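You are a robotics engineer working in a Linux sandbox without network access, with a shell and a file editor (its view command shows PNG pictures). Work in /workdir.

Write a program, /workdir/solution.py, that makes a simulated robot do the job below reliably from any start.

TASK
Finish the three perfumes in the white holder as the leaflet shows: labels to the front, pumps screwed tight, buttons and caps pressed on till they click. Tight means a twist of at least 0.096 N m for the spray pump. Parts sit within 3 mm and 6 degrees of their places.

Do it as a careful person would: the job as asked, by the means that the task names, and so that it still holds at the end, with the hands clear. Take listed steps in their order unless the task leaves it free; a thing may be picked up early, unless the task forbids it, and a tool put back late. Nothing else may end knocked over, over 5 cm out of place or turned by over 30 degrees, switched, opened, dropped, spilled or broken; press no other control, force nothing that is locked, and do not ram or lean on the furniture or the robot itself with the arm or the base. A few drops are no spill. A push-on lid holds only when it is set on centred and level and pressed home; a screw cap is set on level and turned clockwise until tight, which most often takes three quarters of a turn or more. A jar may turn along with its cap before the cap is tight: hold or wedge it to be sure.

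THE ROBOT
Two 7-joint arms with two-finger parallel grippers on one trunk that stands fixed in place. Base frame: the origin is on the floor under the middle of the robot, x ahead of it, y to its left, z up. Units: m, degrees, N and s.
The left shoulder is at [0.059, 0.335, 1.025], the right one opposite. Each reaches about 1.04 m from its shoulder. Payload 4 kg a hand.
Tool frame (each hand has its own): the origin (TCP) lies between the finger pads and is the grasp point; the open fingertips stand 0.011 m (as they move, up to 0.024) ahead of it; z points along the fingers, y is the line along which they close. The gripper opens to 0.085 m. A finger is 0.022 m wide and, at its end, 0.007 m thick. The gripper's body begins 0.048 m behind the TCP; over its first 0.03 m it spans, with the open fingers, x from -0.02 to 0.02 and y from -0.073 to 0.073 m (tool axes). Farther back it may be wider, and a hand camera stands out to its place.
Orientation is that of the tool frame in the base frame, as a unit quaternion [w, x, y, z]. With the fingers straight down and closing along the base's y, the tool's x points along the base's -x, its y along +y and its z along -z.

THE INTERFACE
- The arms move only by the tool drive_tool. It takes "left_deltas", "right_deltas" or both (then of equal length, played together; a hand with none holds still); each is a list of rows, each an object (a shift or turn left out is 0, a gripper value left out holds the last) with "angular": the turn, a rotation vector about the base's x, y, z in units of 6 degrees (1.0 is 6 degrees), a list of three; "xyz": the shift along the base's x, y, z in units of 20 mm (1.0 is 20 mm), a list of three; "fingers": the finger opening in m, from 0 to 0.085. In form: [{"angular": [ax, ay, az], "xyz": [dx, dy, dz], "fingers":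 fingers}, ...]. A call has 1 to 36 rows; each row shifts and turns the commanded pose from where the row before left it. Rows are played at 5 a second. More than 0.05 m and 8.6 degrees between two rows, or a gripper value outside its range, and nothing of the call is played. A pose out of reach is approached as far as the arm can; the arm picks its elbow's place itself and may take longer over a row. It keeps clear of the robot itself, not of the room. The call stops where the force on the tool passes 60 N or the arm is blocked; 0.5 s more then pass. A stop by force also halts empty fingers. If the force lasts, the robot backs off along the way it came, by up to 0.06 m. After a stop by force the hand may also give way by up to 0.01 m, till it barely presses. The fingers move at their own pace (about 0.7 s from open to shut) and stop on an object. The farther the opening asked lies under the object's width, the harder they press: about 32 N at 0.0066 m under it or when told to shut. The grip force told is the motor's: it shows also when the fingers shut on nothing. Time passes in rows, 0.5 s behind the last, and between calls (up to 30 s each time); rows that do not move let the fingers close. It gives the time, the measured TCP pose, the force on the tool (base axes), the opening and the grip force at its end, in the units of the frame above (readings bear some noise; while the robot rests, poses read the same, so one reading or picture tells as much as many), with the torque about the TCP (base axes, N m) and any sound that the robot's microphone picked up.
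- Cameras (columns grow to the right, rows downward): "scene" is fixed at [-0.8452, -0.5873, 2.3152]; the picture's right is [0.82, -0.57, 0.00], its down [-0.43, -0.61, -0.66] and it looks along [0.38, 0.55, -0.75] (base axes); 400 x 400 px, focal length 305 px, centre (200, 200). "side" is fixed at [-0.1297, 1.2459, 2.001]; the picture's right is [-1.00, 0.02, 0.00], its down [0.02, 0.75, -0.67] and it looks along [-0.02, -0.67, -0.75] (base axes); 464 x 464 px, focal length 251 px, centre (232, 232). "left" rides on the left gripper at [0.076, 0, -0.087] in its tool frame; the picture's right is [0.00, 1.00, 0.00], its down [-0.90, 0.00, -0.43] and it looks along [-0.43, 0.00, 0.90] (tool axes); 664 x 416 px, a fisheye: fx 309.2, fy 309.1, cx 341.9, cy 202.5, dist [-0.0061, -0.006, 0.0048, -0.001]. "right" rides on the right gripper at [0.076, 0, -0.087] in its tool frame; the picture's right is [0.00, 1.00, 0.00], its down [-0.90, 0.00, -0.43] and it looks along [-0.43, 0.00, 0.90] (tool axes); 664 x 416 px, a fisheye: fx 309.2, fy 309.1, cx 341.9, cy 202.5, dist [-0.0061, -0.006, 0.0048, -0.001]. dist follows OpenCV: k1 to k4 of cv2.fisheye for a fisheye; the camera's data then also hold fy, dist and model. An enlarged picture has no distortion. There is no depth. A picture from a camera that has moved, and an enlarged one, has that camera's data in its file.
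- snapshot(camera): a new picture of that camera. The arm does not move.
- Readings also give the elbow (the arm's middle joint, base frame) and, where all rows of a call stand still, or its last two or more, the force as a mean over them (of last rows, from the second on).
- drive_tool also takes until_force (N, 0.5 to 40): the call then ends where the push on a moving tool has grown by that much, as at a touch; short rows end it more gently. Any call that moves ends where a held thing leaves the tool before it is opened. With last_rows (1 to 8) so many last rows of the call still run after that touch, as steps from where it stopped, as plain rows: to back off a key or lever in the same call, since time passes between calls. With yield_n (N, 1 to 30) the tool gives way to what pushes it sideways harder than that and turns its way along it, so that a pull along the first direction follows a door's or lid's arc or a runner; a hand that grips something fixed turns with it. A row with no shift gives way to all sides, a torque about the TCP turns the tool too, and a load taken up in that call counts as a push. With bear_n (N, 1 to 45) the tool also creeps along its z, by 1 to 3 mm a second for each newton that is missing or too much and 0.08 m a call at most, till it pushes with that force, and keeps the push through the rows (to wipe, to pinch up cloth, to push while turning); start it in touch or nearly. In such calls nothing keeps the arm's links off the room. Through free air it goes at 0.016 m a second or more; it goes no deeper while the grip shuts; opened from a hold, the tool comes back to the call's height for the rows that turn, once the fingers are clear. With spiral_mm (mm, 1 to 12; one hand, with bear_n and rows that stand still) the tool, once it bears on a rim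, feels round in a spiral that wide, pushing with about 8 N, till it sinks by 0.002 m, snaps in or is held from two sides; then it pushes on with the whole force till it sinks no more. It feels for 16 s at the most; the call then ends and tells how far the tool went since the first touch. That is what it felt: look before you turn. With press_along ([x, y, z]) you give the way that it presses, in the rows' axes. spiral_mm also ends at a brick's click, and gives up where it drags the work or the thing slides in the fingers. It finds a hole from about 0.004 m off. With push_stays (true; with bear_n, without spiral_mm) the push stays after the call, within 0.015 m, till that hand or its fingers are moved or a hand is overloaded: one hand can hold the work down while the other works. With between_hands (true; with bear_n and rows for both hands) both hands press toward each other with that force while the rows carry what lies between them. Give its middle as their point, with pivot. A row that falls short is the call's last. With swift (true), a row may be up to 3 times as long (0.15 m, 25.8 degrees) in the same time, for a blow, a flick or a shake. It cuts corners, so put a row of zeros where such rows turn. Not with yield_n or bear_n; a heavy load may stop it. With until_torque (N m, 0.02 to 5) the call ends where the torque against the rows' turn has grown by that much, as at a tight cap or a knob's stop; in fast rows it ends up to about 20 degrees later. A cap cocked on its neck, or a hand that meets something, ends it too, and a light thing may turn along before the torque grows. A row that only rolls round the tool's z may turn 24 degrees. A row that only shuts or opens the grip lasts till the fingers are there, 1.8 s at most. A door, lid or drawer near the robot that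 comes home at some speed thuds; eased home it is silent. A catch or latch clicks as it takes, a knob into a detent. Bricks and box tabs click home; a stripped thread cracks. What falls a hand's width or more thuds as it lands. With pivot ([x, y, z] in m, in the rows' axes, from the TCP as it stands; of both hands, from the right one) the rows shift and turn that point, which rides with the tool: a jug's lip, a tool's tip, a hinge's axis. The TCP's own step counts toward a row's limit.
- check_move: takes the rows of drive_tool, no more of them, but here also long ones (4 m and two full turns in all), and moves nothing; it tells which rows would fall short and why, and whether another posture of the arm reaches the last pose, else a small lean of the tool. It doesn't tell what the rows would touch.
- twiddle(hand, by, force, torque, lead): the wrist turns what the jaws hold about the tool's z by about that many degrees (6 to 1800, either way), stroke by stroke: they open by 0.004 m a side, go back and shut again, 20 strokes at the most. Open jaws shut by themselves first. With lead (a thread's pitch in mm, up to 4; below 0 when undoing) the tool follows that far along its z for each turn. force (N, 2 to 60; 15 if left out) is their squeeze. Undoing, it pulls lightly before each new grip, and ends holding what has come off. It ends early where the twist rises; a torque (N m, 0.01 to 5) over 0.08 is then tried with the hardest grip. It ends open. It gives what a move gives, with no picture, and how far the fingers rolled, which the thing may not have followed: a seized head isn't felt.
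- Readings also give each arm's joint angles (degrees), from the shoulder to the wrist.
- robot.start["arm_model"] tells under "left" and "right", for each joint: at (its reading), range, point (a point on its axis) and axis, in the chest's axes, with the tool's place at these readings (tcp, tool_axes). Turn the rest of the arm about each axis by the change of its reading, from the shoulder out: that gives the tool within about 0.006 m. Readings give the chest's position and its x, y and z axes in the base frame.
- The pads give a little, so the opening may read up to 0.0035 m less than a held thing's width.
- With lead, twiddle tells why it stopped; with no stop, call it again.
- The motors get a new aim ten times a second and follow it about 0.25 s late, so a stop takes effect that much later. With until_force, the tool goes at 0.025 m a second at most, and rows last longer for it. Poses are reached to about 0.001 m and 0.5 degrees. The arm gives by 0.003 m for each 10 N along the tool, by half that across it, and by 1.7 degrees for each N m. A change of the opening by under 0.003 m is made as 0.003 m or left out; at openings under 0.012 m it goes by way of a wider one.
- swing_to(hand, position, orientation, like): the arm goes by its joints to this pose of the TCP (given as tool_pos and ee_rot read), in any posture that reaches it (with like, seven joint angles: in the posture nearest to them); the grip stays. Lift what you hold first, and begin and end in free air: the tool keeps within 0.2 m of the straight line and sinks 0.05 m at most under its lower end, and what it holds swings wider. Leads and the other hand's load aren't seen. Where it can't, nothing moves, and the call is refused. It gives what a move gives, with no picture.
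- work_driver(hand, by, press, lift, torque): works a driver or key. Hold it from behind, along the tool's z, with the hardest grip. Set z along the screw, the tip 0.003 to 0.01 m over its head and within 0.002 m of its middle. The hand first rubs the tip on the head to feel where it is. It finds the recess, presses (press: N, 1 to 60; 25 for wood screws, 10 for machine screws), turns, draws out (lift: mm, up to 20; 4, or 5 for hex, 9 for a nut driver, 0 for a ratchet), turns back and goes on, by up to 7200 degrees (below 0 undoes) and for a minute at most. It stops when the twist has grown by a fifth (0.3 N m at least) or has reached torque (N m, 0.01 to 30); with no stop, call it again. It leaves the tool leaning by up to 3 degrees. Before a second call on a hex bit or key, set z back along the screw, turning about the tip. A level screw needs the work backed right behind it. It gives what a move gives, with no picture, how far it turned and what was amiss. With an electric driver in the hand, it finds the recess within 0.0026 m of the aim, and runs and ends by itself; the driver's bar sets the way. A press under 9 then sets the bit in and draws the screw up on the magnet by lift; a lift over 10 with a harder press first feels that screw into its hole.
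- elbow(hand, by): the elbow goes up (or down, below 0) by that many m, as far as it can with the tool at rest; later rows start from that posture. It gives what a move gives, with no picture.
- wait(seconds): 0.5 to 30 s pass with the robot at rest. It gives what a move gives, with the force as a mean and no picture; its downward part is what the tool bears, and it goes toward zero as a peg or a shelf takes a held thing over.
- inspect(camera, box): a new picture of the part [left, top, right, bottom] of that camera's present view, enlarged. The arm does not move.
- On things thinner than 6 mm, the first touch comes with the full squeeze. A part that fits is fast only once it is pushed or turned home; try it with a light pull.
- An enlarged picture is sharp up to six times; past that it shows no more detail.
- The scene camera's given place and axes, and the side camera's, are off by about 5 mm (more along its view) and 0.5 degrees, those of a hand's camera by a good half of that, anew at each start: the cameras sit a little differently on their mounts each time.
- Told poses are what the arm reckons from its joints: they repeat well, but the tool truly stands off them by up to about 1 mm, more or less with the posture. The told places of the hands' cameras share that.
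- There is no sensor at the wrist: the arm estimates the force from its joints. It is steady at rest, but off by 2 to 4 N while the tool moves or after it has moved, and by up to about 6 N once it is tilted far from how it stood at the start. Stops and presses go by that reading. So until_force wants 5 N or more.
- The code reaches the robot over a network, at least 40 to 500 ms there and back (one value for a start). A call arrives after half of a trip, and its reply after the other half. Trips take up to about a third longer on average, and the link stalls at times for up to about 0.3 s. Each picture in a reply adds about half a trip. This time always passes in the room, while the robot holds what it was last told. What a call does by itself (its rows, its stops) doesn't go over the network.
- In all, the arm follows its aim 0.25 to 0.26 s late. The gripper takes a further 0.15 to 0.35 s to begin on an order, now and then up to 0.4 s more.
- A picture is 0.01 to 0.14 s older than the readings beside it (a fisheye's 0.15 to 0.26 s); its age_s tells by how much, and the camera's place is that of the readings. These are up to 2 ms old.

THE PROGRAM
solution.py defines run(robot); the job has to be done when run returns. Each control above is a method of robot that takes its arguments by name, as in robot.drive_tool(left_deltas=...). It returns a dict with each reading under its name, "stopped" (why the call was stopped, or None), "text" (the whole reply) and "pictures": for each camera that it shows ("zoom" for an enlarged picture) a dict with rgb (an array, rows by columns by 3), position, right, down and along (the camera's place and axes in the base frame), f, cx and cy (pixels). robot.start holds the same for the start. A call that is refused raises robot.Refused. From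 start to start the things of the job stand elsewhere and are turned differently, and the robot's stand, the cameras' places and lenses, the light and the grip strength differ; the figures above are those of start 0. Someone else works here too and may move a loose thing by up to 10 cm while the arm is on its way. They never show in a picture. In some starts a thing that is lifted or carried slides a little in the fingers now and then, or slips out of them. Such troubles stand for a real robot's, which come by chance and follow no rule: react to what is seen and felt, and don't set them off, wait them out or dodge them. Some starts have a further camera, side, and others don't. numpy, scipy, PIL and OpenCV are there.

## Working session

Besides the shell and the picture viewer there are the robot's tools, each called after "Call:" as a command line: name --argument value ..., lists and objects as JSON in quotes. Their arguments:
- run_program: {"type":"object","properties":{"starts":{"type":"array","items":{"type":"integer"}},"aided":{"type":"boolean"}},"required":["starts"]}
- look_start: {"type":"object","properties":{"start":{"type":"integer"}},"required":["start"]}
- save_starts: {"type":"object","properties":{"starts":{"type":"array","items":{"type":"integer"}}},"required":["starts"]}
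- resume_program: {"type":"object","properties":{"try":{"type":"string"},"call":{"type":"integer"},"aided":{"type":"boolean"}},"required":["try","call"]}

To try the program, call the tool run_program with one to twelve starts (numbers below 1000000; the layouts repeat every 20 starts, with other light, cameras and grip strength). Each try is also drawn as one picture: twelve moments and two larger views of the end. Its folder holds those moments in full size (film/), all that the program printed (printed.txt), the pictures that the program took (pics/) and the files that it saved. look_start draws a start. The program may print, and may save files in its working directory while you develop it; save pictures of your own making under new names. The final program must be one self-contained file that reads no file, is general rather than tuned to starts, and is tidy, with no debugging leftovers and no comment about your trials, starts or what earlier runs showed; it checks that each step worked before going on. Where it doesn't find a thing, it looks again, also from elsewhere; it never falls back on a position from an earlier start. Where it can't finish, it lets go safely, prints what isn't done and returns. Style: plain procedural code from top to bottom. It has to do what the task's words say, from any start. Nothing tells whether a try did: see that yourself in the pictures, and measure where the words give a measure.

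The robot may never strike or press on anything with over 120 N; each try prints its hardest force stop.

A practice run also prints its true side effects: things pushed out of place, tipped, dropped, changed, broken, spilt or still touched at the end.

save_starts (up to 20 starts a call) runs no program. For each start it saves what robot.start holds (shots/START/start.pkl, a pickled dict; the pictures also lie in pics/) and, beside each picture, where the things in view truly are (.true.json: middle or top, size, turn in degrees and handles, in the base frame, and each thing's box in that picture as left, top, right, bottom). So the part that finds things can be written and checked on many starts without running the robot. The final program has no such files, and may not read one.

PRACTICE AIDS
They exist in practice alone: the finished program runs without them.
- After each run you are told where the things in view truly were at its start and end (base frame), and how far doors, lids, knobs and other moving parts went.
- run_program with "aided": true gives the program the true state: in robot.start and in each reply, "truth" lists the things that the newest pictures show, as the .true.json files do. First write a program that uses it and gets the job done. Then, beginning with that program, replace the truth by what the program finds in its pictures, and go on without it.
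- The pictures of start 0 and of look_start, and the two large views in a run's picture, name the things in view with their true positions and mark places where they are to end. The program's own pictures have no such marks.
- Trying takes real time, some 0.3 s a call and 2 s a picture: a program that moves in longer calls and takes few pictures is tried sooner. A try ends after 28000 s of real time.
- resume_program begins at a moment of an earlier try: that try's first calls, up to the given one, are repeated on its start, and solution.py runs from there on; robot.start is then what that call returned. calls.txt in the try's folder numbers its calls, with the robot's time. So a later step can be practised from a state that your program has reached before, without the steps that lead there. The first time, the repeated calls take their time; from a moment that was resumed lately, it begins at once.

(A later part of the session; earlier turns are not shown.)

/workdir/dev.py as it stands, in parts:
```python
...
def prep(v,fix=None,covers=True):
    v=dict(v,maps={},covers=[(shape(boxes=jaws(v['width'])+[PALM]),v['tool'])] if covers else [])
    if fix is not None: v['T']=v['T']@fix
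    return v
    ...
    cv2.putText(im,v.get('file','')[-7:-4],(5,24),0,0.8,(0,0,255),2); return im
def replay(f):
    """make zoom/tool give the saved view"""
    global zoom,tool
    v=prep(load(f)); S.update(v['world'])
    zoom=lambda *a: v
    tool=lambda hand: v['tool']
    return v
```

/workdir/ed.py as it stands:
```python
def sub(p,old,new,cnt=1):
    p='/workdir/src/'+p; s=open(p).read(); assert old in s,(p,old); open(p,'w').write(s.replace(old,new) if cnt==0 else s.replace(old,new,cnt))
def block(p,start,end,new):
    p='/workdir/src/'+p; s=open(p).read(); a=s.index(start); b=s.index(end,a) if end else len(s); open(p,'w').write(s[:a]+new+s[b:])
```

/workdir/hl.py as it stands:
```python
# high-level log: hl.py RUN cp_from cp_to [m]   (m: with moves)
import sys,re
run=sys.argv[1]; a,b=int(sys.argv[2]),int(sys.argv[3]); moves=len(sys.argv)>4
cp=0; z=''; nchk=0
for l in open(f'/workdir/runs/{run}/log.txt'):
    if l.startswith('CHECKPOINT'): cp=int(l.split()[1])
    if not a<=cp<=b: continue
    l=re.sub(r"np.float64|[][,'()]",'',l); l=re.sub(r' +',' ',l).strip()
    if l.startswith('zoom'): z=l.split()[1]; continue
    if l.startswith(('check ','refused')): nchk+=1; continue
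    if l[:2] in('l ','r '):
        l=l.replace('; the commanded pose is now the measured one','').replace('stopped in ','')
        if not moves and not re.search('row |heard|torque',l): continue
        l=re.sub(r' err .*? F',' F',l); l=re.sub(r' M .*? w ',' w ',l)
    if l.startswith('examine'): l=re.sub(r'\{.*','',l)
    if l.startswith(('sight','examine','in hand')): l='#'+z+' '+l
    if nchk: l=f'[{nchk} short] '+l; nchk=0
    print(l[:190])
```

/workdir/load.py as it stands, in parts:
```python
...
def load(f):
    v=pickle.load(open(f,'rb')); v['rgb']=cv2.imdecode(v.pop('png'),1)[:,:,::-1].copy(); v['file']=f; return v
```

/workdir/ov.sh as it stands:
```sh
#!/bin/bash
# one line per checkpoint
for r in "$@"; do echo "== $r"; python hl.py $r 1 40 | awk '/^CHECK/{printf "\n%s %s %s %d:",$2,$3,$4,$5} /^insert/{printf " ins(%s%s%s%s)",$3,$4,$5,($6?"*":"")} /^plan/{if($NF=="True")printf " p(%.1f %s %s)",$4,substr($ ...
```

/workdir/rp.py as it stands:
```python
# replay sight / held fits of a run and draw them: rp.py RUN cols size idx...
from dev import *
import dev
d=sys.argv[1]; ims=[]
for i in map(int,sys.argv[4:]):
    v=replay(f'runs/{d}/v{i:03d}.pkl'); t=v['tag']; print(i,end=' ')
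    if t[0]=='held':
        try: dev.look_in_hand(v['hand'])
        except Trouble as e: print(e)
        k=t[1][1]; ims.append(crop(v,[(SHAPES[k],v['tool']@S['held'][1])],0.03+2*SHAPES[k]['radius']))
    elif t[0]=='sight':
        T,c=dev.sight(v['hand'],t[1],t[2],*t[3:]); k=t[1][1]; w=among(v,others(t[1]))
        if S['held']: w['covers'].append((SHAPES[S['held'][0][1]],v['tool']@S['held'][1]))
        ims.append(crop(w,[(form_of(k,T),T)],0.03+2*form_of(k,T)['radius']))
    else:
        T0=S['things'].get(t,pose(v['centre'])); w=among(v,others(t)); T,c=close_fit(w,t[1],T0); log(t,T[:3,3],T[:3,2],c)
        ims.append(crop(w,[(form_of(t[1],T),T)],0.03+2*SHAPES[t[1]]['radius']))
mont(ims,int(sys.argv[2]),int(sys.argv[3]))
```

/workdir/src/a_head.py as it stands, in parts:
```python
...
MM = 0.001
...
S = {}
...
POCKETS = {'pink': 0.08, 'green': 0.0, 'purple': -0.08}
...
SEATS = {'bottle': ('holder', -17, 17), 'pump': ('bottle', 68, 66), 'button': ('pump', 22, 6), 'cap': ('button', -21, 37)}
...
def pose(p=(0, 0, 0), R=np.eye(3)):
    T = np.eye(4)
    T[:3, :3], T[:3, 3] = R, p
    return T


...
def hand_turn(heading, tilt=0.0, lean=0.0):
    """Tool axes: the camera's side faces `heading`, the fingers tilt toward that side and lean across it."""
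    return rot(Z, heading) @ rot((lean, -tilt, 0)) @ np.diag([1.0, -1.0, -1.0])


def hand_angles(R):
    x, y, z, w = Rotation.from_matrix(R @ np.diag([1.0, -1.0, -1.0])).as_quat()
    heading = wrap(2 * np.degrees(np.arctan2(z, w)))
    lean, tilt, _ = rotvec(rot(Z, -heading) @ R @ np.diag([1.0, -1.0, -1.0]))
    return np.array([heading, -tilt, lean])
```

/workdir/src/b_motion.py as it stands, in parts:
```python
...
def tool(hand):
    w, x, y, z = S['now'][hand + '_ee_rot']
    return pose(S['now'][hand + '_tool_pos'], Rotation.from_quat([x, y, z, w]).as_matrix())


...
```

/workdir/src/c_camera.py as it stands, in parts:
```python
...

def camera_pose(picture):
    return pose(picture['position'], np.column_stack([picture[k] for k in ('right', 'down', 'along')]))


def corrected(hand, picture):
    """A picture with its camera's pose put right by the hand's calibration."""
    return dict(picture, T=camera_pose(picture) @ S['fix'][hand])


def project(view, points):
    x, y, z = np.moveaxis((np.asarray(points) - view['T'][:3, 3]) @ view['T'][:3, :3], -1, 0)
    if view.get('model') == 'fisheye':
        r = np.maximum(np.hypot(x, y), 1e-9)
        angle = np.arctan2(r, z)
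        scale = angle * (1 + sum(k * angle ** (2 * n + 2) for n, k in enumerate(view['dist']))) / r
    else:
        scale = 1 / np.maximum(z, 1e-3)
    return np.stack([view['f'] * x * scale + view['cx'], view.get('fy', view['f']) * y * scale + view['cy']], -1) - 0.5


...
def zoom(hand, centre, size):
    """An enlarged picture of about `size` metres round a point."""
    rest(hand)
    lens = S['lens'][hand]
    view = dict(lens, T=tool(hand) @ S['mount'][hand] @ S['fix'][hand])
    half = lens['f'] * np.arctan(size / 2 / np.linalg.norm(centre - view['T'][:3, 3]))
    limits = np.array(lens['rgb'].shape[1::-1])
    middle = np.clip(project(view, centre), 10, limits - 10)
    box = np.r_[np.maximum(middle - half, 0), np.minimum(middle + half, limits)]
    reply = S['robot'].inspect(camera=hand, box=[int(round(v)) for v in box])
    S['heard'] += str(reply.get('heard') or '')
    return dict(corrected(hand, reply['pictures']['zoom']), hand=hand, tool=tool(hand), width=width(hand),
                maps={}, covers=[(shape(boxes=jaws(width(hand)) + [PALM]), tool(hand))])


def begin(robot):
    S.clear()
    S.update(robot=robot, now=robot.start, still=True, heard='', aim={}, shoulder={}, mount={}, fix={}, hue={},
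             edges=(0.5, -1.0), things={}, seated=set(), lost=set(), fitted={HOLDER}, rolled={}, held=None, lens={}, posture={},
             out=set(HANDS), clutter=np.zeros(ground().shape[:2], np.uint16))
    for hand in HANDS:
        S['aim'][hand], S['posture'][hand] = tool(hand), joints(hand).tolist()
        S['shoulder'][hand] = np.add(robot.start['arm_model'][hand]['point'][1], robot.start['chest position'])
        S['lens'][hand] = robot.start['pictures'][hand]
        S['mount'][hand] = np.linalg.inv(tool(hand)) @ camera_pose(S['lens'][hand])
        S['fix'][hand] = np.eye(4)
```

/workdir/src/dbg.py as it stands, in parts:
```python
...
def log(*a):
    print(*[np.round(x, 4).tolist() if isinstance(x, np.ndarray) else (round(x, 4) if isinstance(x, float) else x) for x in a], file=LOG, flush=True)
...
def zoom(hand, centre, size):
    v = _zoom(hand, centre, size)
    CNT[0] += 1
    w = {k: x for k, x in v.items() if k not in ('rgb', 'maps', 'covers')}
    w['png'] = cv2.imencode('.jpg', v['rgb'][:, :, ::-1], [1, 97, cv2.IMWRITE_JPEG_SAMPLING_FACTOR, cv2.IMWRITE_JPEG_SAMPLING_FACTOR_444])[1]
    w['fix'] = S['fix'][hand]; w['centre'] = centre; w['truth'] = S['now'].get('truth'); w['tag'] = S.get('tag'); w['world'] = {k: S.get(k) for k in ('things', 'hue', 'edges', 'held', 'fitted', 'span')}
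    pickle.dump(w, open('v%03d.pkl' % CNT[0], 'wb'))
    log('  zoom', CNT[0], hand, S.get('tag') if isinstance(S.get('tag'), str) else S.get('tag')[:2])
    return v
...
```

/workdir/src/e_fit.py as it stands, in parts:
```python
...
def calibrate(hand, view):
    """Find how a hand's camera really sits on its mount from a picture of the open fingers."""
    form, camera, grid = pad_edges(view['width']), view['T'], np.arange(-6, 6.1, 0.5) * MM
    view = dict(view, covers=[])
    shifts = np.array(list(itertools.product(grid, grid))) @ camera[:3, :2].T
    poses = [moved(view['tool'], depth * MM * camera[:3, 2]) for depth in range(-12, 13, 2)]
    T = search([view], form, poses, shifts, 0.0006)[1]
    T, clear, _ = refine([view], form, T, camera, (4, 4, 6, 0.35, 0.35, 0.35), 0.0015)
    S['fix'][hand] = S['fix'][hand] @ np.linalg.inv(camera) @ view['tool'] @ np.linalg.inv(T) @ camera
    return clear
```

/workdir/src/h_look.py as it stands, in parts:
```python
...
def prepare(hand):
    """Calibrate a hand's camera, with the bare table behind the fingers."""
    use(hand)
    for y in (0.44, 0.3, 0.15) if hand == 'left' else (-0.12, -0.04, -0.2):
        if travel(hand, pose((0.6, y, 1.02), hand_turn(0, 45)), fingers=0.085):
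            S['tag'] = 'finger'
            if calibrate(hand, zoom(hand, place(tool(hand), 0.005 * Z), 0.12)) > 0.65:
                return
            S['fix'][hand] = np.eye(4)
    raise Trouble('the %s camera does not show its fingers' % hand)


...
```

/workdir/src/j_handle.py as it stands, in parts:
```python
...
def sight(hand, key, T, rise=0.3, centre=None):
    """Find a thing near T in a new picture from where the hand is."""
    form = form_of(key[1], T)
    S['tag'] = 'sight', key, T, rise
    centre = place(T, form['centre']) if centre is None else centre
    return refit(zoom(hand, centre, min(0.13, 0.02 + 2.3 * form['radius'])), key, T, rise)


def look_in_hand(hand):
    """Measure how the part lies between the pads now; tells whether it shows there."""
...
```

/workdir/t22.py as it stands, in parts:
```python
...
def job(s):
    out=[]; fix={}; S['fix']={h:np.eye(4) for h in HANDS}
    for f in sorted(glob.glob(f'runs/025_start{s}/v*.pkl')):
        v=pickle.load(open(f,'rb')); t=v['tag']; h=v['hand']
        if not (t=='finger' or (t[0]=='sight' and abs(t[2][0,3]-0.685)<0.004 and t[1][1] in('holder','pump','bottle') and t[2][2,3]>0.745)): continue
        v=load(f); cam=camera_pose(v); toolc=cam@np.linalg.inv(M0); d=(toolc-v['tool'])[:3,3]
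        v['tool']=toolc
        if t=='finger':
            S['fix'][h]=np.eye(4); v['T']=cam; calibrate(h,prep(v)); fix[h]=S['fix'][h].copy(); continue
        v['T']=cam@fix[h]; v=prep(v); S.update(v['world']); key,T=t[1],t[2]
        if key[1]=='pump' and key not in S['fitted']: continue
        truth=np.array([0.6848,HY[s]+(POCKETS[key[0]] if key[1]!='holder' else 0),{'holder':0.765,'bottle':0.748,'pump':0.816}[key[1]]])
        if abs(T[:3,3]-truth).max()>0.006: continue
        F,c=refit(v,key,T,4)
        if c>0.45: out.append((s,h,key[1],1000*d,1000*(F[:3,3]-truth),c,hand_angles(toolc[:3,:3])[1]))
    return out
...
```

```bash
cd /workdir && cat data.py | head -40; python - <<'E'
from ed import *
block('c_camera.py','def camera_pose(picture):','def project(','')
sub('c_camera.py',"""    view = dict(lens, T=tool(hand) @ S['mount'][hand] @ S['fix'][hand])
""","""    view = dict(lens, T=tool(hand) @ S['mount'][hand])
""")
sub('c_camera.py',"dict(corrected(hand, reply['pictures']['zoom']), hand=hand,","dict(reply['pictures']['zoom'], T=view['T'], hand=hand,")
sub('c_camera.py',"""        S['lens'][hand] = robot.start['pictures'][hand]
        S['mount'][hand] = np.linalg.inv(tool(hand)) @ camera_pose(S['lens'][hand])
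        S['fix'][hand] = np.eye(4)
""","""        S['lens'][hand] = lens = robot.start['pictures'][hand]
        S['mount'][hand] = np.linalg.inv(tool(hand)) @ pose(lens['position'], np.column_stack([lens[k] for k in ('right', 'down', 'along')]))
""")
sub('c_camera.py'," fix={},","")
sub('e_fit.py',"""    S['fix'][hand] = S['fix'][hand] @ np.linalg.inv(camera) @ view['tool'] @ np.linalg.inv(T) @ camera
    return clear""","""    if clear > 0.65:
        S['mount'][hand] = np.linalg.inv(T) @ camera
    return clear > 0.65""")
sub('e_fit.py','from a picture of the open fingers."""','from a picture of the open fingers; tells whether they showed."""')
sub('h_look.py',"""0.12)) > 0.65:
                return
            S['fix'][hand] = np.eye(4)
""","""0.12)):
                return
""")
sub('dbg.py',"w['fix'] = S['fix'][hand]; ","w['rigid'] = True; ")
s=open('dev.py').read()
s=s.replace("def replay(f):",'''def camera_pose(p): return pose(p['position'], np.column_stack([p[k] for k in ('right', 'down', 'along')]))
def orth(T): return pose(T[:3,3],Rotation.from_matrix(T[:3,:3]).as_matrix())
_mounts={}
def rigid(v):
    """old runs: give the view the camera pose that the present code would use"""
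    if v.get('rigid'): return v
    run=os.path.dirname(v['file'])
    if run not in _mounts:
        keep=S.get('mount'); S['mount']={}
        for f in sorted(glob.glob(run+'/v*.pkl'))[:12]:
            if pickle.load(open(f,'rb'))['tag']=='finger':
                w=load(f); w['T']=camera_pose(w); calibrate(w['hand'],prep(w))
        _mounts[run]=S['mount']; S['mount']=keep
    return dict(v,T=v['tool']@_mounts[run][v['hand']])
def replay(f):''').replace("v=prep(load(f)); S.update","v=prep(rigid(load(f))); S.update")
open('dev.py','w').write(s)
E
cat > t23.py <<'E'
# button attempts re-measured with the rigid camera
from dev import *
import dev,re
from multiprocessing import Pool
dev.log=lambda *a:None
HY={20:.23,21:.03,22:-.07,23:.13,24:-.02,25:.08,26:-.02,27:.03,28:.13,29:.03,30:-.02,31:.23}
def job(s):
    out=[]; run=f'runs/025_start{s}'; kind=None; hold=None; last=None; seen=None; snap=False
    for l in open(run+'/log.txt'):
        if l.startswith('CHECK'): kind=l.split("'")[3]; col=l.split("'")[1]
        if kind!=sys.argv[1]: continue
        if l.startswith('  zoom'):
            n=int(l.split()[1])
            if "'held'" in l:
                v=replay(f'{run}/v{n:03d}.pkl'); dev.look_in_hand(v['hand']); hold=S['held'][1]
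            elif "'sight'" in l and hold is not None and SEATS[kind][0] in l:
                v=replay(f'{run}/v{n:03d}.pkl'); t=v['tag']; S['held']=S['held'][0],hold; seen=dev.sight(v['hand'],t[1],t[2],*t[3:])[0]
        m=re.match(r'    [lr] [\d.]+ (\[.*?\]) (\[.*?\])',l)
        if m:
            last=pose(eval(m[1]),hand_turn(*eval(m[2])))
        if l.startswith('   miss'): before=last
        if l.startswith('insert'):
            F=last@hold; B=before@hold; truth=np.array([0.6848,HY[s]+POCKETS[col],0.816 if kind=='button' else .838]); up=SEATS[kind][1]*MM*Z
            out.append(f"{s} {col:6s} tilt {hand_angles(last[:3,:3])[1]:.0f} before-seen {np.round(1000*(B[:3,3]-seen[:3,3]),1)[:2]} end-seen {np.round(1000*(F[:3,3]-seen[:3,3]-up),1)} seen-truth {np.round(1000*(seen[:3,3]-truth),1)} lean {np.round(np.degrees(F[:2,2]),1)} foot in tool {np.round(1000*hold[:3,3],1)} {'SNAP' if 'snap' in l else ''}")
    return out
for l in sum(Pool(2).map(job,HY),[]): print(l)
E
python t23.py button
```

```text
from dev import *
import json
def tiles(s,run='019'):
    vs=[load(f) for f in sorted(glob.glob(f'runs/{run}_start{s}/v*.pkl'))]
    S['fix']={h:np.eye(4) for h in HANDS}; info=[]
    for h in HANDS:
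        v=[v for v in vs if v['tag']=='finger' and v['hand']==h][0]
        c=calibrate(h,prep(v)); info.append((h,round(c,2),np.round(S['fix'][h][:3,3]*1000,1).tolist(),np.round(rotvec(S['fix'][h][:3,:3]),2).tolist()))
    return [prep(v,S['fix'][v['hand']]) for v in vs if v['tag']=='tile'],info
def truth(s):
    out={}
    for f in glob.glob(f'shots/{s%20}/pics/*.true.json'):
        for t in json.load(open(f))['things']: out[(t['name'],tuple(t['centre']))]=t
    return list(out.values())
SETS=[(s,'019') for s in range(10)]+[(s,'008') for s in (10,13,16)]+[(11,'021')]+[(s,'022') for s in (12,14,15,17,18,19)]
if __name__=='__main__':
    for s,r in SETS:
        vs,info=tiles(s,r); print(s,info,len(truth(s)))
        pickle.dump([{k:x for k,x in v.items() if k not in('maps','covers')} for v in vs],open(f'/tmp/tiles{s}.pkl','wb'))
def cached(s): return [prep(v) for v in pickle.load(open(f'/tmp/tiles{s}.pkl','rb'))]
def setup(s):
    vs=cached(s); S['hue']={}; S['refuted']=[]
    for h in HANDS: learn_table(h,[v for v in vs if v['hand']==h])
    learn_edges(vs)
    return vs
def axis_pose(c,d,half):
    d=unit(np.array(d,float)); x=unit(Z-d*d[2]); return pose(np.array(c)-half*d,np.column_stack([x,np.cross(d,x),d]))
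def true_poses(s):
    out=[]
    for t in truth(s):
        c=np.array(t['centre']); n=t['name']; h=rot(Z,t['yaw'])@X
        if n=='square bottle': out.append(('bottle',[pose([*c[:2],TABLE],rot(Z,t['yaw']+90))]))
        if n=='pump rest': out.append(('rest',[pose([*c[:2],0.8],rot(Z,t['yaw']+90))]))
        if n=='tall overcap': out.append(('cap',[axis_pose([*c[:2],TABLE+0.0161],-h,0.023)]))
        if n=='spray button': out.append(('button',[axis_pose([*c[:2],TABLE+0.0065],h,0.008) if t['tilt']>45 else pose([*c[:2],TABLE])]))
        if n=='spray pump':
            if t['tilt']<45: out.append(('collar',[pose([*c[:2],0.8])]))
            else: out.append(('pump',[axis_pose(c,rot(Z,a)@rot(Y,14.5)@X,-0.013) for a in range(0,360,5)]))
    return out
20 purple tilt 80 before-seen [ 1.6 -0.2] end-seen [ 1.3 -0.3 -0.1] seen-truth [-0.2 -1.1  0.1] lean [0.  0.2] foot in tool [-8.3 -0.  23.2] 
20 purple tilt 80 before-seen [0.6 0. ] end-seen [0.2 0.3 0.7] seen-truth [-0.2 -1.4  0.1] lean [ 0.1 -0.1] foot in tool [-7.6 -0.  22.3] 
20 purple tilt 80 before-seen [ 0.5 -0.1] end-seen [0.8 0.1 0.8] seen-truth [ 0.5 -0.4  0.1] lean [-0.5  0.2] foot in tool [-7.7 -0.  22.4] 
20 purple tilt 80 before-seen [-1.2  0.1] end-seen [-0.5 -0.1  1. ] seen-truth [ 0.3 -0.4  0. ] lean [-0.4  0.4] foot in tool [-7.7 -0.  22.4] 
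20 purple tilt 80 before-seen [1.  0.9] end-seen [0.6 0.3 0.6] seen-truth [-0.1  0.2  0.1] lean [0.2 0.2] foot in tool [-7.7 -0.  22.4] 
20 purple tilt 80 before-seen [-0.  -1.6] end-seen [-0.  -1.6  3.6] seen-truth [ 0.1 -0.2  0.1] lean [-0.2  0.1] foot in tool [-7.7  0.  22.4] 
21 purple tilt 20 before-seen [0.  1.1] end-seen [ 0.4 -0.2  0.2] seen-truth [ 0.1  0.3 -1.1] lean [-0.1  0.3] foot in tool [-6.5 -0.1 29.3] SNAP
21 pink   tilt 81 before-seen [0.4 0.3] end-seen [ 0.  -0.  -0.3] seen-truth [ 0.2  0.2 -0.4] lean [-0.6 -0.4] foot in tool [-11.4  -0.1  23.8] SNAP
22 purple tilt 0 before-seen [0.9 0.7] end-seen [1.  0.5 5.1] seen-truth [-0.9  0.5 -0.9] lean [-0.1  0.1] foot in tool [-0.3 -0.1 26.5] 
22 purple tilt 0 before-seen [0.7 0.7] end-seen [0.6 0.5 0.7] seen-truth [-1.   0.3 -0.8] lean [-0.1 -0.1] foot in tool [-0.3 -0.1 26.5] SNAP
22 green  tilt 80 before-seen [ 1.2 -1.2] end-seen [ 1.9 -1.   4.8] seen-truth [-0.7  0.1 -0.5] lean [-0.4 -0.1] foot in tool [-10.7  -0.   23.3] 
22 green  tilt 80 before-seen [ 0.3 -1. ] end-seen [ 0.8 -0.   5. ] seen-truth [-0.3 -0.2 -0.6] lean [-0.2  0.5] foot in tool [-10.2  -0.1  22.6] 
22 green  tilt 80 before-seen [ 1.8 -1.7] end-seen [ 1.7 -1.2  6.6] seen-truth [-0.2 -0.3 -0.6] lean [-0.3  0.4] foot in tool [-10.3   0.1  22.7] 
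22 green  tilt 81 before-seen [-1.1 -0.6] end-seen [-0.1 -0.7  0.6] seen-truth [-0.3 -0.2 -0.6] lean [-0.9  0.5] foot in tool [-10.2   0.2  22.7] SNAP
23 purple tilt 82 before-seen [-0.8 -0.4] end-seen [ 0.4 -0.4 -0.4] seen-truth [-0.5 -0.  -0.4] lean [-0.2  0.2] foot in tool [-10.5   0.   23.1] SNAP
23 pink   tilt -0 before-seen [-0.6 -0.2] end-seen [0.2 0.1 0.3] seen-truth [ 0.  -0.5 -0.5] lean [ 0.1 -0.2] foot in tool [ 0.7 -0.  26.8] SNAP
23 green  tilt 75 before-seen [-6.8 -4.3] end-seen [-7.  -4.1 -0.5] seen-truth [-1.  -0.6 -0.2] lean [4.4 2.9] foot in tool [-12.5   0.   22.7] 
23 green  tilt 76 before-seen [-0.8  0.5] end-seen [-1.   0.8 -8.6] seen-truth [-0.9 -0.3 -0.2] lean [-0.3 -0.2] foot in tool [-16.9  -0.4  31. ] 
23 green  tilt 75 before-seen [0.1 0.1] end-seen [ 0.8  0.8 -0.2] seen-truth [-1.1  0.1 -0.3] lean [-0.  -0.1] foot in tool [-16.5  -0.4  30.8] 
23 green  tilt 74 before-seen [-1.7 -1. ] end-seen [-1.6 -0.5 -6.8] seen-truth [-1.   0.4 -0.2] lean [-0.2 -0.1] foot in tool [-16.3  -0.4  30.6] 
23 green  tilt 75 before-seen [-0.9  1.4] end-seen [-0.6  1.   0.3] seen-truth [-1.   0.4 -0.2] lean [-0.2 -0.2] foot in tool [-16.1  -0.4  30.3] 
23 green  tilt 75 before-seen [-0.  -1.8] end-seen [ 0.9 -1.3  0.6] seen-truth [-0.9  0.6 -0.2] lean [-0.3 -0.4] foot in tool [-15.9  -0.3  30. ] 
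24 purple tilt 80 before-seen [0.  0.1] end-seen [ 0.7 -0.2 -0.8] seen-truth [-0.6  0.4 -0.6] lean [-0.6  0.3] foot in tool [-9.9 -0.  24.4] SNAP
25 green  tilt 0 before-seen [-0.6  0.6] end-seen [0.3 0.6 0.1] seen-truth [-0.3 -0.2 -0.6] lean [-0.  -0.1] foot in tool [ 8.8 -0.  26.4] SNAP
25 pink   tilt -1 before-seen [-0.7  0.9] end-seen [-0.4  0.2 -0.1] seen-truth [-0.2  0.7 -0.8] lean [-0.2  0. ] foot in tool [ 0.2 -0.  25.3] SNAP
26 purple tilt 87 before-seen [-4.5  0.8] end-seen [-4.1  0.7  5. ] seen-truth [-0.4  0.8 -0.3] lean [ 2.6 -0.6] foot in tool [-10.2  -0.1  19.9] 
26 purple tilt 87 before-seen [ 5.2 -0.6] end-seen [ 5.7 -1.3 -1.3] seen-truth [-0.3  0.9 -0.4] lean [-2.9  1.4] foot in tool [-16.3  -0.2  30.7] 
26 purple tilt 87 before-seen [ 7.2 -0.9] end-seen [ 8.5 -2.2 -6.7] seen-truth [-0.2  0.5 -0.3] lean [-3.3  0.9] foot in tool [-16.2  -0.3  30.6] 
26 purple tilt 87 before-seen [ 4.4 -0.6] end-seen [ 5.  -0.9 -1.1] seen-truth [-0.4  0.9 -0.3] lean [-2.7  1.1] foot in tool [-16.   -0.3  30.2] 
26 purple tilt 87 before-seen [7.6 0.1] end-seen [ 8.3 -1.5 -2.6] seen-truth [-0.3  1.  -0.4] lean [-5.3  1.8] foot in tool [-17.5  -0.2  32.9] 
26 purple tilt 88 before-seen [-1.2 -1. ] end-seen [-1.1 -0.8  4.2] seen-truth [ 0.1  0.4 -0.4] lean [ 1.4 -0.6] foot in tool [-10.9  -0.1  20.8] 
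27 purple tilt 90 before-seen [-1.2  0.2] end-seen [-0.2 -0.1 -0.3] seen-truth [-0.8  0.7 -0.5] lean [-0.   0.3] foot in tool [-10.9  -0.1  20. ] SNAP
27 pink   tilt 81 before-seen [0.1 0.3] end-seen [ 0.4  0.2 -0.3] seen-truth [-0.6 -0.3 -0.2] lean [-0.2  0. ] foot in tool [-11.5  -0.1  22.9] SNAP
28 purple tilt 80 before-seen [ 0.  -0.1] end-seen [ 0.4 -0.1 -0.8] seen-truth [ 0.2  0.  -0.4] lean [-0.3  0.1] foot in tool [-10.4  -0.   23.9] SNAP
28 green  tilt 80 before-seen [-0.   0.1] end-seen [ 0.7  0.1 -0.2] seen-truth [-0.2 -0.2 -0.4] lean [-0.5  0.3] foot in tool [-10.   -0.1  23.2] SNAP
28 pink   tilt 80 before-seen [-0.5 -0.6] end-seen [ 0.5 -0.3 -0.6] seen-truth [-0.3 -0.1 -0.4] lean [-0.7 -0.1] foot in tool [-10.1  -0.   23.4] SNAP
29 purple tilt 80 before-seen [-0.1  0.1] end-seen [0.3 0.4 2.7] seen-truth [-0.4  0.3 -0.4] lean [-0.8  0.6] foot in tool [-10.3   0.   26.5] 
29 purple tilt 80 before-seen [0.2 0.2] end-seen [ 1.4 -0.5 -1.1] seen-truth [-0.3  0.  -0.4] lean [-0.7  0.5] foot in tool [-9.7 -0.  25.3] 
29 purple tilt 80 before-seen [ 1.2 -1.5] end-seen [ 1.4 -0.5  0.2] seen-truth [-0.5  0.4 -0.4] lean [-0.2  0.1] foot in tool [-8.9 -0.  23.9] 
29 purple tilt 80 before-seen [-1.8  0.9] end-seen [-1.5  0.9  3.9] seen-truth [-0.3  0.1 -0.4] lean [-0.2  0.2] foot in tool [-8.6 -0.  23.4] 
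29 purple tilt 80 before-seen [0.5 0.2] end-seen [0.9 0.  0.2] seen-truth [-0.4  0.6 -0.4] lean [-0.1  0.1] foot in tool [-8.5 -0.1 23.3] 
29 purple tilt 80 before-seen [-0.7 -0.8] end-seen [ 0.2 -0.6  0.6] seen-truth [-0.3  0.8 -0.5] lean [-0.1 -0.3] foot in tool [-8.4 -0.  23.3] 
31 purple tilt 79 before-seen [-0.1  0.4] end-seen [ 0.2 -0.  -0.4] seen-truth [-0.6 -0.2 -0.4] lean [-0.4 -0.2] foot in tool [-12.2  -0.1  24. ] SNAP
31 green  tilt 0 before-seen [-0.5 -0.8] end-seen [ 0.3 -0.2 -0.1] seen-truth [-0.2 -0.  -0.5] lean [-0.1 -0. ] foot in tool [ 0.6  0.  26.8] SNAP
31 pink   tilt 78 before-seen [-0.  -0.3] end-seen [ 0.3  0.  -0.5] seen-truth [-0.1 -0.1 -0.5] lean [-0.6 -0.4] foot in tool [-11.    0.   24.6] SNAP
```

```bash
cd /workdir && python hl.py 025_start23 11 11 | grep -v "^[lr] " | cut -c1-150; python hl.py 025_start26 1 30 | awk '/^CHECK/{k=$4} k=="button"' | grep -v "^[lr] " | cut -c1-150
```

```text
CHECKPOINT 11 green button 758.8 cpu 68
#77 examine green button 0.5398 -0.0779 0.7465 0.6991 -0.715 0.0 0.5992 
plan green button 0.8402 right True 0.013 0.024 -46.0 -10.0 -0.0 32.0 80.0 0.0 -21.0 0.0 15.0 True
[2 short] #78 sight green button 0.5412 -0.0781 0.7465 1.4 -0.2 0.0 0.63 43
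#79 sight green button 0.541 -0.0777 0.7466 -0.3 0.4 0.1 0.6828 52
#80 in hand green button -0.0 -0.7 8.9 -0.0 5.2 -0.0 0.19 -8 0.61 35
#81 sight green pump 0.6829 0.1293 0.8157 -1.0 -0.6 -0.3 0.5677 49
miss -0.6 0.1 8.3
insert button -0.8 0.3 -7.6
#82 in hand green button 0.2 0.0 -0.3 -0.1 -0.3 -0.0 0.61 35 0.59 33
#83 sight green pump 0.6833 0.1297 0.8158 0.3 0.4 -0.2 0.5447 49
miss -0.3 0.6 8.6
insert button -0.8 0.8 -9.2
#84 in hand green button -0.1 -0.0 -0.5 -0.0 0.6 -0.0 0.6 33 0.69 36
#85 sight green pump 0.6831 0.1302 0.8158 -0.2 0.4 -0.2 0.5477 50
miss -0.6 -0.5 8.3
insert button 0.1 0.2 -0.8
#86 in hand green button -0.1 0.2 -0.5 -0.0 0.1 -0.0 0.6 34 0.51 21
#87 sight green pump 0.6831 0.13 0.8158 0.0 -0.1 -0.2 0.5301 46
miss -0.2 -0.2 7.8
insert button -0.4 0.2 -7.2
#88 in hand green button 0.1 0.1 -0.4 -0.0 -0.1 -0.0 0.56 28 0.61 29
#89 sight green pump 0.6833 0.13 0.8157 0.2 0.0 -0.3 0.5353 49
miss -0.1 0.5 7.7
insert button 0.1 0.1 0.0
#90 in hand green button -0.1 -0.1 -0.2 -0.0 0.0 -0.0 0.62 37 0.49 26
#91 sight green pump 0.6833 0.1302 0.8158 0.0 0.2 -0.2 0.5439 50
miss -0.3 -0.7 8.5
insert button 0.3 -0.2 0.0
TROUBLE green button it does not go into its place
CHECKPOINT 14 purple button 638.1 cpu 60
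#65 examine purple button 0.673 0.2107 0.7465 0.203 -0.9792 0.0 0.6732 
plan purple button 1.131 left True 0.013 0.024 -78.0 -0.0 -0.0 -15.0 90.0 0.0 -20.0 0.0 11.0 True
#66 sight purple button 0.6714 0.2136 0.7465 -1.6 3.0 -0.0 0.6942 50
#67 sight purple button 0.6712 0.2136 0.7465 -0.1 -0.1 0.0 0.6867 51
#68 in hand purple button 2.6 0.1 5.7 -0.0 3.3 0.0 0.25 -3 0.64 31
#69 sight purple pump 0.685 -0.0997 0.8156 1.0 1.1 -0.4 0.5277 37
miss 0.2 -0.3 8.3
insert button 0.6 -0.4 2.0
#70 in hand purple button -0.2 0.1 -0.3 0.0 0.2 0.0 0.65 32 0.59 32
#71 sight purple pump 0.6847 -0.0995 0.8156 -0.3 0.2 -0.3 0.5454 42
miss -0.1 0.8 8.2
insert button 0.3 0.4 2.2
#72 in hand purple button -0.0 -0.0 -0.3 -0.0 -0.0 -0.0 0.64 32 0.58 29
#73 sight purple pump 0.685 -0.0999 0.8156 0.2 -0.4 -0.3 0.557 44
miss 0.6 1.0 8.3
insert button 1.6 -0.5 -3.2
#74 in hand purple button 0.1 -0.0 -0.2 -0.0 -0.1 -0.0 0.64 31 0.57 29
#75 sight purple pump 0.6849 -0.0995 0.8156 -0.0 0.5 -0.4 0.5358 42
miss 0.1 0.4 8.2
insert button 0.7 0.2 2.7
#76 in hand purple button 0.1 0.4 0.4 -0.0 -0.0 -0.0 0.68 42 0.62 38
#77 sight purple pump 0.6849 -0.0997 0.8156 0.0 -0.3 -0.4 0.5558 43
miss -0.2 1.1 7.6
insert button 0.1 -0.5 2.1
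#78 in hand purple button -0.6 -0.5 -3.4 0.0 -1.6 0.0 0.62 30 0.75 40
#79 sight purple pump 0.6853 -0.0999 0.8156 0.4 -0.2 -0.3 0.5679 46
miss -0.1 0.0 8.4
insert button 0.1 0.1 4.1
TROUBLE purple button it does not go into its place
```

```bash
cd /workdir && python rp.py 025_start23 4 400 79 80 82 84 2>&1 | cut -c1-200; cp view/a.png view/b.png; python rp.py 025_start26 4 400 67 68 70 78 2>&1 | cut -c1-200; python -c "
import cv2,numpy as np
a=cv2.imread('view/a.png');b=cv2.imread('view/b.png');cv2.imwrite('view/a.png',np.vstack([b,a]))"
```

```text
79 sight ('green', 'button') [0.5402, -0.0774, 0.7466] [-1.0, 0.7, 0.1] 0.6711 51
80 in hand ('green', 'button') [-1.2, -0.0, -0.4] [-0.1, -0.1, -0.1] [(np.float64(0.71), 38), (np.float64(0.71), 37)]
82 in hand ('green', 'button') [0.5, 0.3, -0.5] [-0.0, -0.5, -0.0] [(np.float64(0.61), 35), (np.float64(0.53), 24)]
84 in hand ('green', 'button') [0.3, 0.3, -0.7] [-0.0, 0.5, -0.0] [(np.float64(0.6), 34), (np.float64(0.7), 36)]
67 sight ('purple', 'button') [0.6722, 0.2123, 0.7464] [0.8, -1.3, -0.0] 0.6817 50
68 in hand ('purple', 'button') [1.1, -0.1, -0.2] [-0.0, 0.3, -0.0] [(np.float64(0.82), 44), (np.float64(0.66), 33)]
70 in hand ('purple', 'button') [0.4, -0.4, 5.7] [-0.1, 2.8, -0.0] [(np.float64(0.63), 31), (np.float64(0.64), 39)]
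78 in hand ('purple', 'button') [-1.3, -0.6, -4.4] [0.0, -3.0, 0.0] [(np.float64(0.58), 26), (np.float64(0.79), 42)]
```

View /workdir/view/a.png

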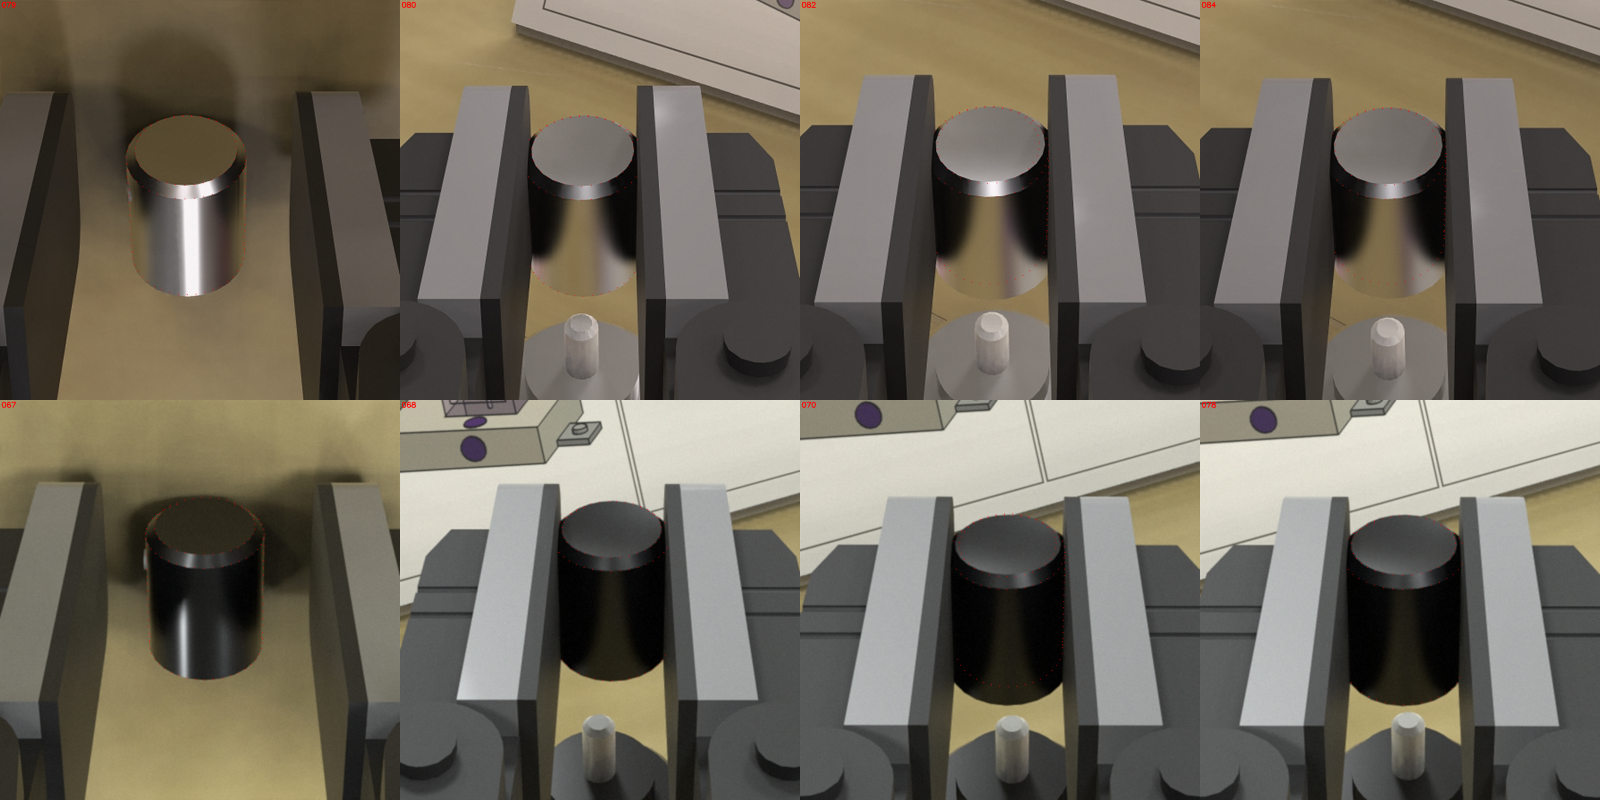

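```bash
cd /workdir && sed -i 's/ p(%.1f %s %s)",$4,substr($5,1,1),substr($6,1,1)}/ %s",substr($5,1,1) substr($6,1,1)}/; s/ ins(%s%s%s%s)",$3,$4,$5,/ %s%s",$5,/' ov.sh && ./ov.sh 025_start2{4,5,6,7,8,9} 025_start3{0,1} | grep -v "no hand can take it from above" | tr '\n' '|' | sed 's/==/\n==/g; s/ bottle/ bo/g; s/ button/ bu/g; s/purple/pu/g; s/green/gr/g; s/pink/pi/g'; echo; python hl.py 025_start30 3 3 m | cut -c1-170 | sed 's/ J .* ;/ ;/' | tail -22
```

```text
== 025_start24||1 pu bo 47: lF|2 gr bo 114: lT 1.2|3 pi bo 160: lT 1.8|4 pu bo 207: lT 1.6|5 pu pump 257: rT 2.8|7 pi pump 457: rF T:   the fingers did not close on it|9 pi pump 502: T:   no hand can take it where it is|11 pi pump 522: T:   no hand can take it where it is|13 pi pump 550: T:   no hand can take it where it is|15 pi pump 582: T:   no hand can take it where it is|17 pi pump 613: T:   no hand can take it where it is|19 pi pump 643: T:   no hand can take it where it is|21 pi pump 673: T:   no hand can take it where it is|22 pu bu 683: lT -1.0*|23 pu cap 737: rF|24 pu cap 792: rT 1.4*|
== 025_start25||1 pu bo 41: lT 0.9|2 gr bo 110: lT 1.9|3 pi bo 153: lF|4 pi bo 190: lT 2.2|6 gr pump 283: lF|7 pi pump 320: rF|9 gr pump 368: rT 3.3|10 pi pump 504: rT 1.7|17 gr bu 682: lT 0.3*|18 pi bu 725: lT 1.2*|19 gr cap 768: rT rT rT rT rT rT rT rT rT rT rT rT rT rT rT rF|20 pi cap 819: rT T:   it is no longer there|21 gr cap 837: rT -0.3*|22 pi cap 887: rT 0.2*|
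== 025_start26||1 pu bo 42: rT 0.6|2 gr bo 95: lT 1.8|3 pi bo 140: lT 1.4|4 pu pump 183: rT 2.5|5 gr pump 316: rT T:   the fingers did not close on it|6 pi pump 341: rT 2.1|7 gr pump 479: rT T:   the fingers did not close on it|14 pu bu 638: lT 2.0 2.2 -3.2 2.7 2.1 4.1 T:   it does not go into its place|
== 025_start27||1 pu bo 49: rT 1.4|2 gr bo 114: lT 2.5|3 pi bo 166: lF|4 pi bo 206: lT 1.8|5 pu pump 252: rT 2.3|7 pi pump 463: rT 2.9|15 pu bu 674: lT -1.2*|16 pi bu 721: rT -0.2*|17 pu cap 787: rT 0.8*|18 pi cap 846: rT 0.6*|
== 025_start28||1 pu bo 51: lT 1.0|2 gr bo 126: lF|3 pi bo 170: lT 2.1|4 gr bo 220: lT 3.2|5 pu pump 274: lT 2.3|6 gr pump 420: lT 2.3|7 pi pump 566: lT 2.4|8 pu bu 716: lT -0.9*|9 gr bu 769: lT -0.3*|10 pi bu 835: lT -0.5*|11 pu cap 895: lT -0.1*|12 gr cap 958: rT 0.9*|13 pi cap 1029: rT 0.2*|
== 025_start29||1 pu bo 47: lT 1.4|2 gr bo 114: lT 2.0|3 pi bo 163: lT 2.5|4 pu pump 209: rT 2.8|5 gr pump 349: lT T:   the fingers did not close on it|6 pi pump 387: rF|8 pi pump 517: rT 2.5|15 pu bu 690: lT 2.6 -1.3 -0.1 3.7 0.1 0.4 T:   it does not go into its place|
== 025_start30||1 pu bo 45: lT 0.6|2 gr bo 114: lT 2.1|3 pi bo 159: lT T:   it slipped out|
== 025_start31||1 pu bo 46: lT 2.2|2 gr bo 118: lT 2.1|3 pi bo 165: lT 2.1|4 pu pump 211: lT 1.8|5 gr pump 338: lF|6 pi pump 378: rT rT rT rT rT rT rT rT rT rT rT rT rF|7 gr pump 429: lT 3.8|8 pi pump 560: lT 2.5|9 pu bu 693: lT -0.2*|10 gr bu 760: lT 0.0*|11 pi bu 808: lT -0.6*|12 pu cap 876: lT 0.5*|13 gr cap 930: lF|14 pi cap 979: lT 1.0*|15 gr cap 1044: rT 0.6*|
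l 167.0 0.6787 0.3445 0.9428 -0.1 0.2 -0.1 F -0.2 1.0 -2.3 w 0.0408 ;
#21 examine pink bottle 0.6513 0.2095 0.74 0.0 0.0 1.0 0.61 
plan pink bottle 0.5144 left True 0.046 0.057 -127.0 -0.0 0.0 0.0 -0.0 0.0 0.0 0.0 64.0 True
l 170.1 0.6788 0.3446 0.9507 -0.1 0.2 -0.1 F 0.8 0.3 -3.2 w 0.0408 ;
l 174.2 0.6511 0.209 0.9502 -127.1 -0.1 -0.2 F 1.5 2.8 -1.9 w 0.0575 ;
l 175.5 0.6505 0.2097 0.8538 -127.0 -0.1 -0.2 F -0.8 1.4 -3.6 w 0.0575 ;
l 176.9 0.6506 0.2095 0.8541 -127.0 -0.1 -0.1 F -0.7 1.4 -3.4 w 0.0575 ;
#22 sight pink bottle 0.6531 0.2109 0.7402 1.8 1.3 0.2 0.6461 126
l 179.8 0.653 0.211 0.8149 -127.0 -0.1 -0.2 F 1.8 1.5 -0.8 w 0.0575 ;
l 180.9 0.6528 0.2105 0.8085 -127.5 0.3 0.0 F -1.4 1.9 -0.4 w 0.0575 ;
l 181.8 0.6539 0.2113 0.8032 -127.1 -0.2 0.4 F 0.1 0.4 -1.6 w 0.0575 ;
l 183.2 0.6531 0.2112 0.8034 -127.1 -0.1 0.2 F -0.7 1.1 -1.6 w 0.0575 ;
#23 sight pink bottle 0.6532 0.211 0.7401 0.1 0.1 -0.1 0.6423 123
l 185.8 0.6531 0.2112 0.8035 -127.1 -0.1 0.2 F -0.5 1.0 -1.7 w 0.046 ;
l 187.2 0.6536 0.2112 0.819 -127.1 -0.1 0.3 F 0.6 0.3 -2.0 w 0.0465 ;
l 191.3 0.6683 0.0627 0.8468 0.1 -0.0 0.0 F -1.2 3.2 1.8 w 0.046 ;
l 192.2 0.6681 0.0622 0.8505 -0.1 0.1 0.0 F -0.7 -0.2 -2.7 w 0.046 ;
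l 193.7 0.6682 0.0625 0.8509 -0.1 0.1 0.0 F -0.8 -0.3 -3.0 w 0.046 ;
l 195.1 0.6682 0.0625 0.8508 -0.1 0.1 0.0 F -0.8 -0.3 -3.0 w 0.046 ;
#24 in hand pink bottle 5.2 -0.6 9.4 -0.3 -9.2 0.2 0.12 -62 0.28 -7
TROUBLE pink bottle it slipped out
l 196.8 0.6683 0.0625 0.8614 -0.1 0.1 0.0 F -0.1 0.8 -4.9 w 0.046 ;
```

```bash
cd /workdir && python rp.py 025_start30 3 500 23 24 2>&1 | cut -c1-200; for r in "24 7" "26 5" "29 5"; do set -- $r; python hl.py 025_start$1 $2 $2 m | cut -c1-170 | sed 's/ J .* ;/ ;/' | grep -A12 "^plan.*True$" | cut -c1-130 | grep -v "^[lr].* 0.9[0-9]* " ;  python hl.py 025_start$1 $2 $2 m | grep -B6 TROUBLE | sed 's/ J .* ;/ ;/'| cut -c1-130; echo; done
```

```text
23 sight ('pink', 'bottle') [0.6524, 0.2095, 0.74] [-0.6, -1.3, -0.2] 0.6075 110
24 in hand ('pink', 'bottle') [5.5, 0.6, 8.2] [0.0, -11.9, -0.0] [(np.float64(0.12), -63), (np.float64(0.26), -13)]
plan pink pump 5.4676 right False 0.004 0.015 4.0 5.0 6.0 0.0 5.0 -0.0 -23.0 0.0 23.0 True
r 475.4 0.7658 -0.3576 0.8208 4.3 5.3 5.8 F -1.1 0.5 -0.5 w 0.0148 ;
r 476.9 0.7659 -0.3576 0.821 4.3 5.3 5.8 F -1.1 0.6 -0.3 w 0.0148 ;
#48 sight pink pump 0.7378 -0.3552 0.7547 0.4 -1.0 -0.0 0.6892 110
r 479.9 0.7661 -0.3556 0.7833 4.3 5.3 5.8 F -1.2 -0.2 -0.5 w 0.0148 ;
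r 481.0 0.7647 -0.3555 0.7752 4.3 5.6 5.8 F -1.0 0.1 -0.6 w 0.0148 ;
r 481.9 0.7669 -0.3544 0.7717 4.4 5.7 5.7 F 0.0 -0.3 -0.6 w 0.0148 ;
r 483.4 0.7668 -0.3545 0.7719 4.4 5.7 5.7 F 0.0 -0.3 -0.5 w 0.0148 ;
#49 sight pink pump 0.738 -0.3554 0.7547 0.2 -0.1 -0.1 0.731 95
r 485.7 0.7667 -0.3545 0.7717 4.3 5.3 5.8 F 0.8 -0.6 -0.9 w 0.0 ; row 1 right hand: the held thing left the tool
r 487.2 0.7667 -0.3546 0.7716 4.3 5.3 5.8 F 0.8 -0.6 -1.0 w 0.0148 ;
r 481.0 0.7647 -0.3555 0.7752 4.3 5.6 5.8 F -1.0 0.1 -0.6 w 0.0148 ;
r 481.9 0.7669 -0.3544 0.7717 4.4 5.7 5.7 F 0.0 -0.3 -0.6 w 0.0148 ;
r 483.4 0.7668 -0.3545 0.7719 4.4 5.7 5.7 F 0.0 -0.3 -0.5 w 0.0148 ;
#49 sight pink pump 0.738 -0.3554 0.7547 0.2 -0.1 -0.1 0.731 95
r 485.7 0.7667 -0.3545 0.7717 4.3 5.3 5.8 F 0.8 -0.6 -0.9 w 0.0 ; row 1 right hand: the held thing left the tool
r 487.2 0.7667 -0.3546 0.7716 4.3 5.3 5.8 F 0.8 -0.6 -1.0 w 0.0148 ;
TROUBLE pink pump the fingers did not close on it

plan green pump 1.6431 right True 0.0222 0.033 -89.0 -15.0 -0.0 0.0 90.0 -0.0 -18.0 0.0 14.0 True
r 331.0 0.5894 -0.2177 0.8181 -89.0 -14.4 0.0 F 0.0 1.0 0.5 w 0.0328 ;
r 332.2 0.5892 -0.2175 0.8183 -89.1 -14.5 0.1 F 0.7 0.1 -0.1 w 0.0328 ;
#37 sight green pump 0.5884 -0.1961 0.7548 -0.4 1.9 -0.0 0.6252 135
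r 334.6 0.589 -0.2139 0.7803 -89.0 -14.4 0.0 F 0.0 1.0 0.8 w 0.0328 ;
r 335.5 0.5886 -0.214 0.7718 -89.1 -14.5 0.1 F 1.1 0.3 0.4 w 0.0328 ;
r 336.2 0.5888 -0.214 0.7689 -89.1 -14.9 0.0 F -0.1 0.0 0.8 w 0.0328 ;
r 337.5 0.5888 -0.2141 0.769 -89.1 -14.9 0.0 F -0.2 -0.2 0.7 w 0.0328 ;
#38 sight green pump 0.5886 -0.1959 0.7547 0.2 0.3 -0.1 0.43 55
r 339.0 0.5888 -0.2141 0.7691 -89.1 -14.9 0.0 F -0.2 -0.2 0.8 w 0.0285 ;
r 340.5 0.5888 -0.2141 0.7691 -89.1 -14.9 0.0 F -0.2 -0.1 0.7 w 0.0335 ;
r 335.5 0.5886 -0.214 0.7718 -89.1 -14.5 0.1 F 1.1 0.3 0.4 w 0.0328 ;
r 336.2 0.5888 -0.214 0.7689 -89.1 -14.9 0.0 F -0.1 0.0 0.8 w 0.0328 ;
r 337.5 0.5888 -0.2141 0.769 -89.1 -14.9 0.0 F -0.2 -0.2 0.7 w 0.0328 ;
#38 sight green pump 0.5886 -0.1959 0.7547 0.2 0.3 -0.1 0.43 55
r 339.0 0.5888 -0.2141 0.7691 -89.1 -14.9 0.0 F -0.2 -0.2 0.8 w 0.0285 ;
r 340.5 0.5888 -0.2141 0.7691 -89.1 -14.9 0.0 F -0.2 -0.1 0.7 w 0.0335 ;
TROUBLE green pump the fingers did not close on it

plan green pump 1.8041 left True 0.0222 0.033 -165.0 -25.0 -0.0 -15.0 80.0 0.0 -19.0 0.0 18.0 True
r 365.0 0.4594 -0.5202 1.0496 0.0 -0.2 0.5 F 0.2 0.0 -0.7 w 0.0328 ;
l 371.8 0.5194 -0.1165 0.8186 -165.5 -24.6 -0.0 F 0.6 -0.7 -0.3 w 0.0328 ;
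l 373.2 0.5198 -0.1162 0.8184 -165.5 -24.5 -0.2 F 0.8 -1.1 0.0 w 0.0328 ;
#38 sight green pump 0.5435 -0.111 0.7547 2.6 0.4 -0.1 0.6772 158
l 376.1 0.5214 -0.1175 0.781 -165.0 -24.3 -0.0 F 0.5 0.2 -0.9 w 0.0328 ;
l 377.1 0.522 -0.1168 0.7738 -165.2 -24.7 0.1 F 0.8 0.6 0.1 w 0.0328 ;
l 378.0 0.5222 -0.1164 0.7674 -165.2 -24.7 -0.0 F 1.5 0.0 0.5 w 0.0328 ;
l 379.4 0.5222 -0.1164 0.7677 -165.2 -24.6 0.0 F 1.4 0.1 0.5 w 0.0328 ;
#39 sight green pump 0.5443 -0.1098 0.7547 0.8 1.2 -0.1 0.6821 156
l 381.0 0.5227 -0.1157 0.7689 -164.2 -24.6 0.0 F 0.4 0.4 0.1 w 0.0328 ;
#39 sight green pump 0.5443 -0.1098 0.7547 0.8 1.2 -0.1 0.6821 156
l 381.0 0.5227 -0.1157 0.7689 -164.2 -24.6 0.0 F 0.4 0.4 0.1 w 0.0328 ;
l 382.4 0.5226 -0.1157 0.7688 -164.2 -24.6 0.0 F 0.4 0.4 0.1 w 0.0328 ;
#40 sight green pump 0.5444 -0.1098 0.7546 0.1 0.0 -0.0 0.6799 156
l 384.7 0.5227 -0.1158 0.7688 -164.2 -24.6 0.0 F 0.5 -0.3 0.1 w 0.0289 ;
l 386.0 0.5226 -0.1157 0.7687 -164.2 -24.6 0.0 F 0.4 -0.3 0.0 w 0.0328 ;
TROUBLE green pump the fingers did not close on it
```

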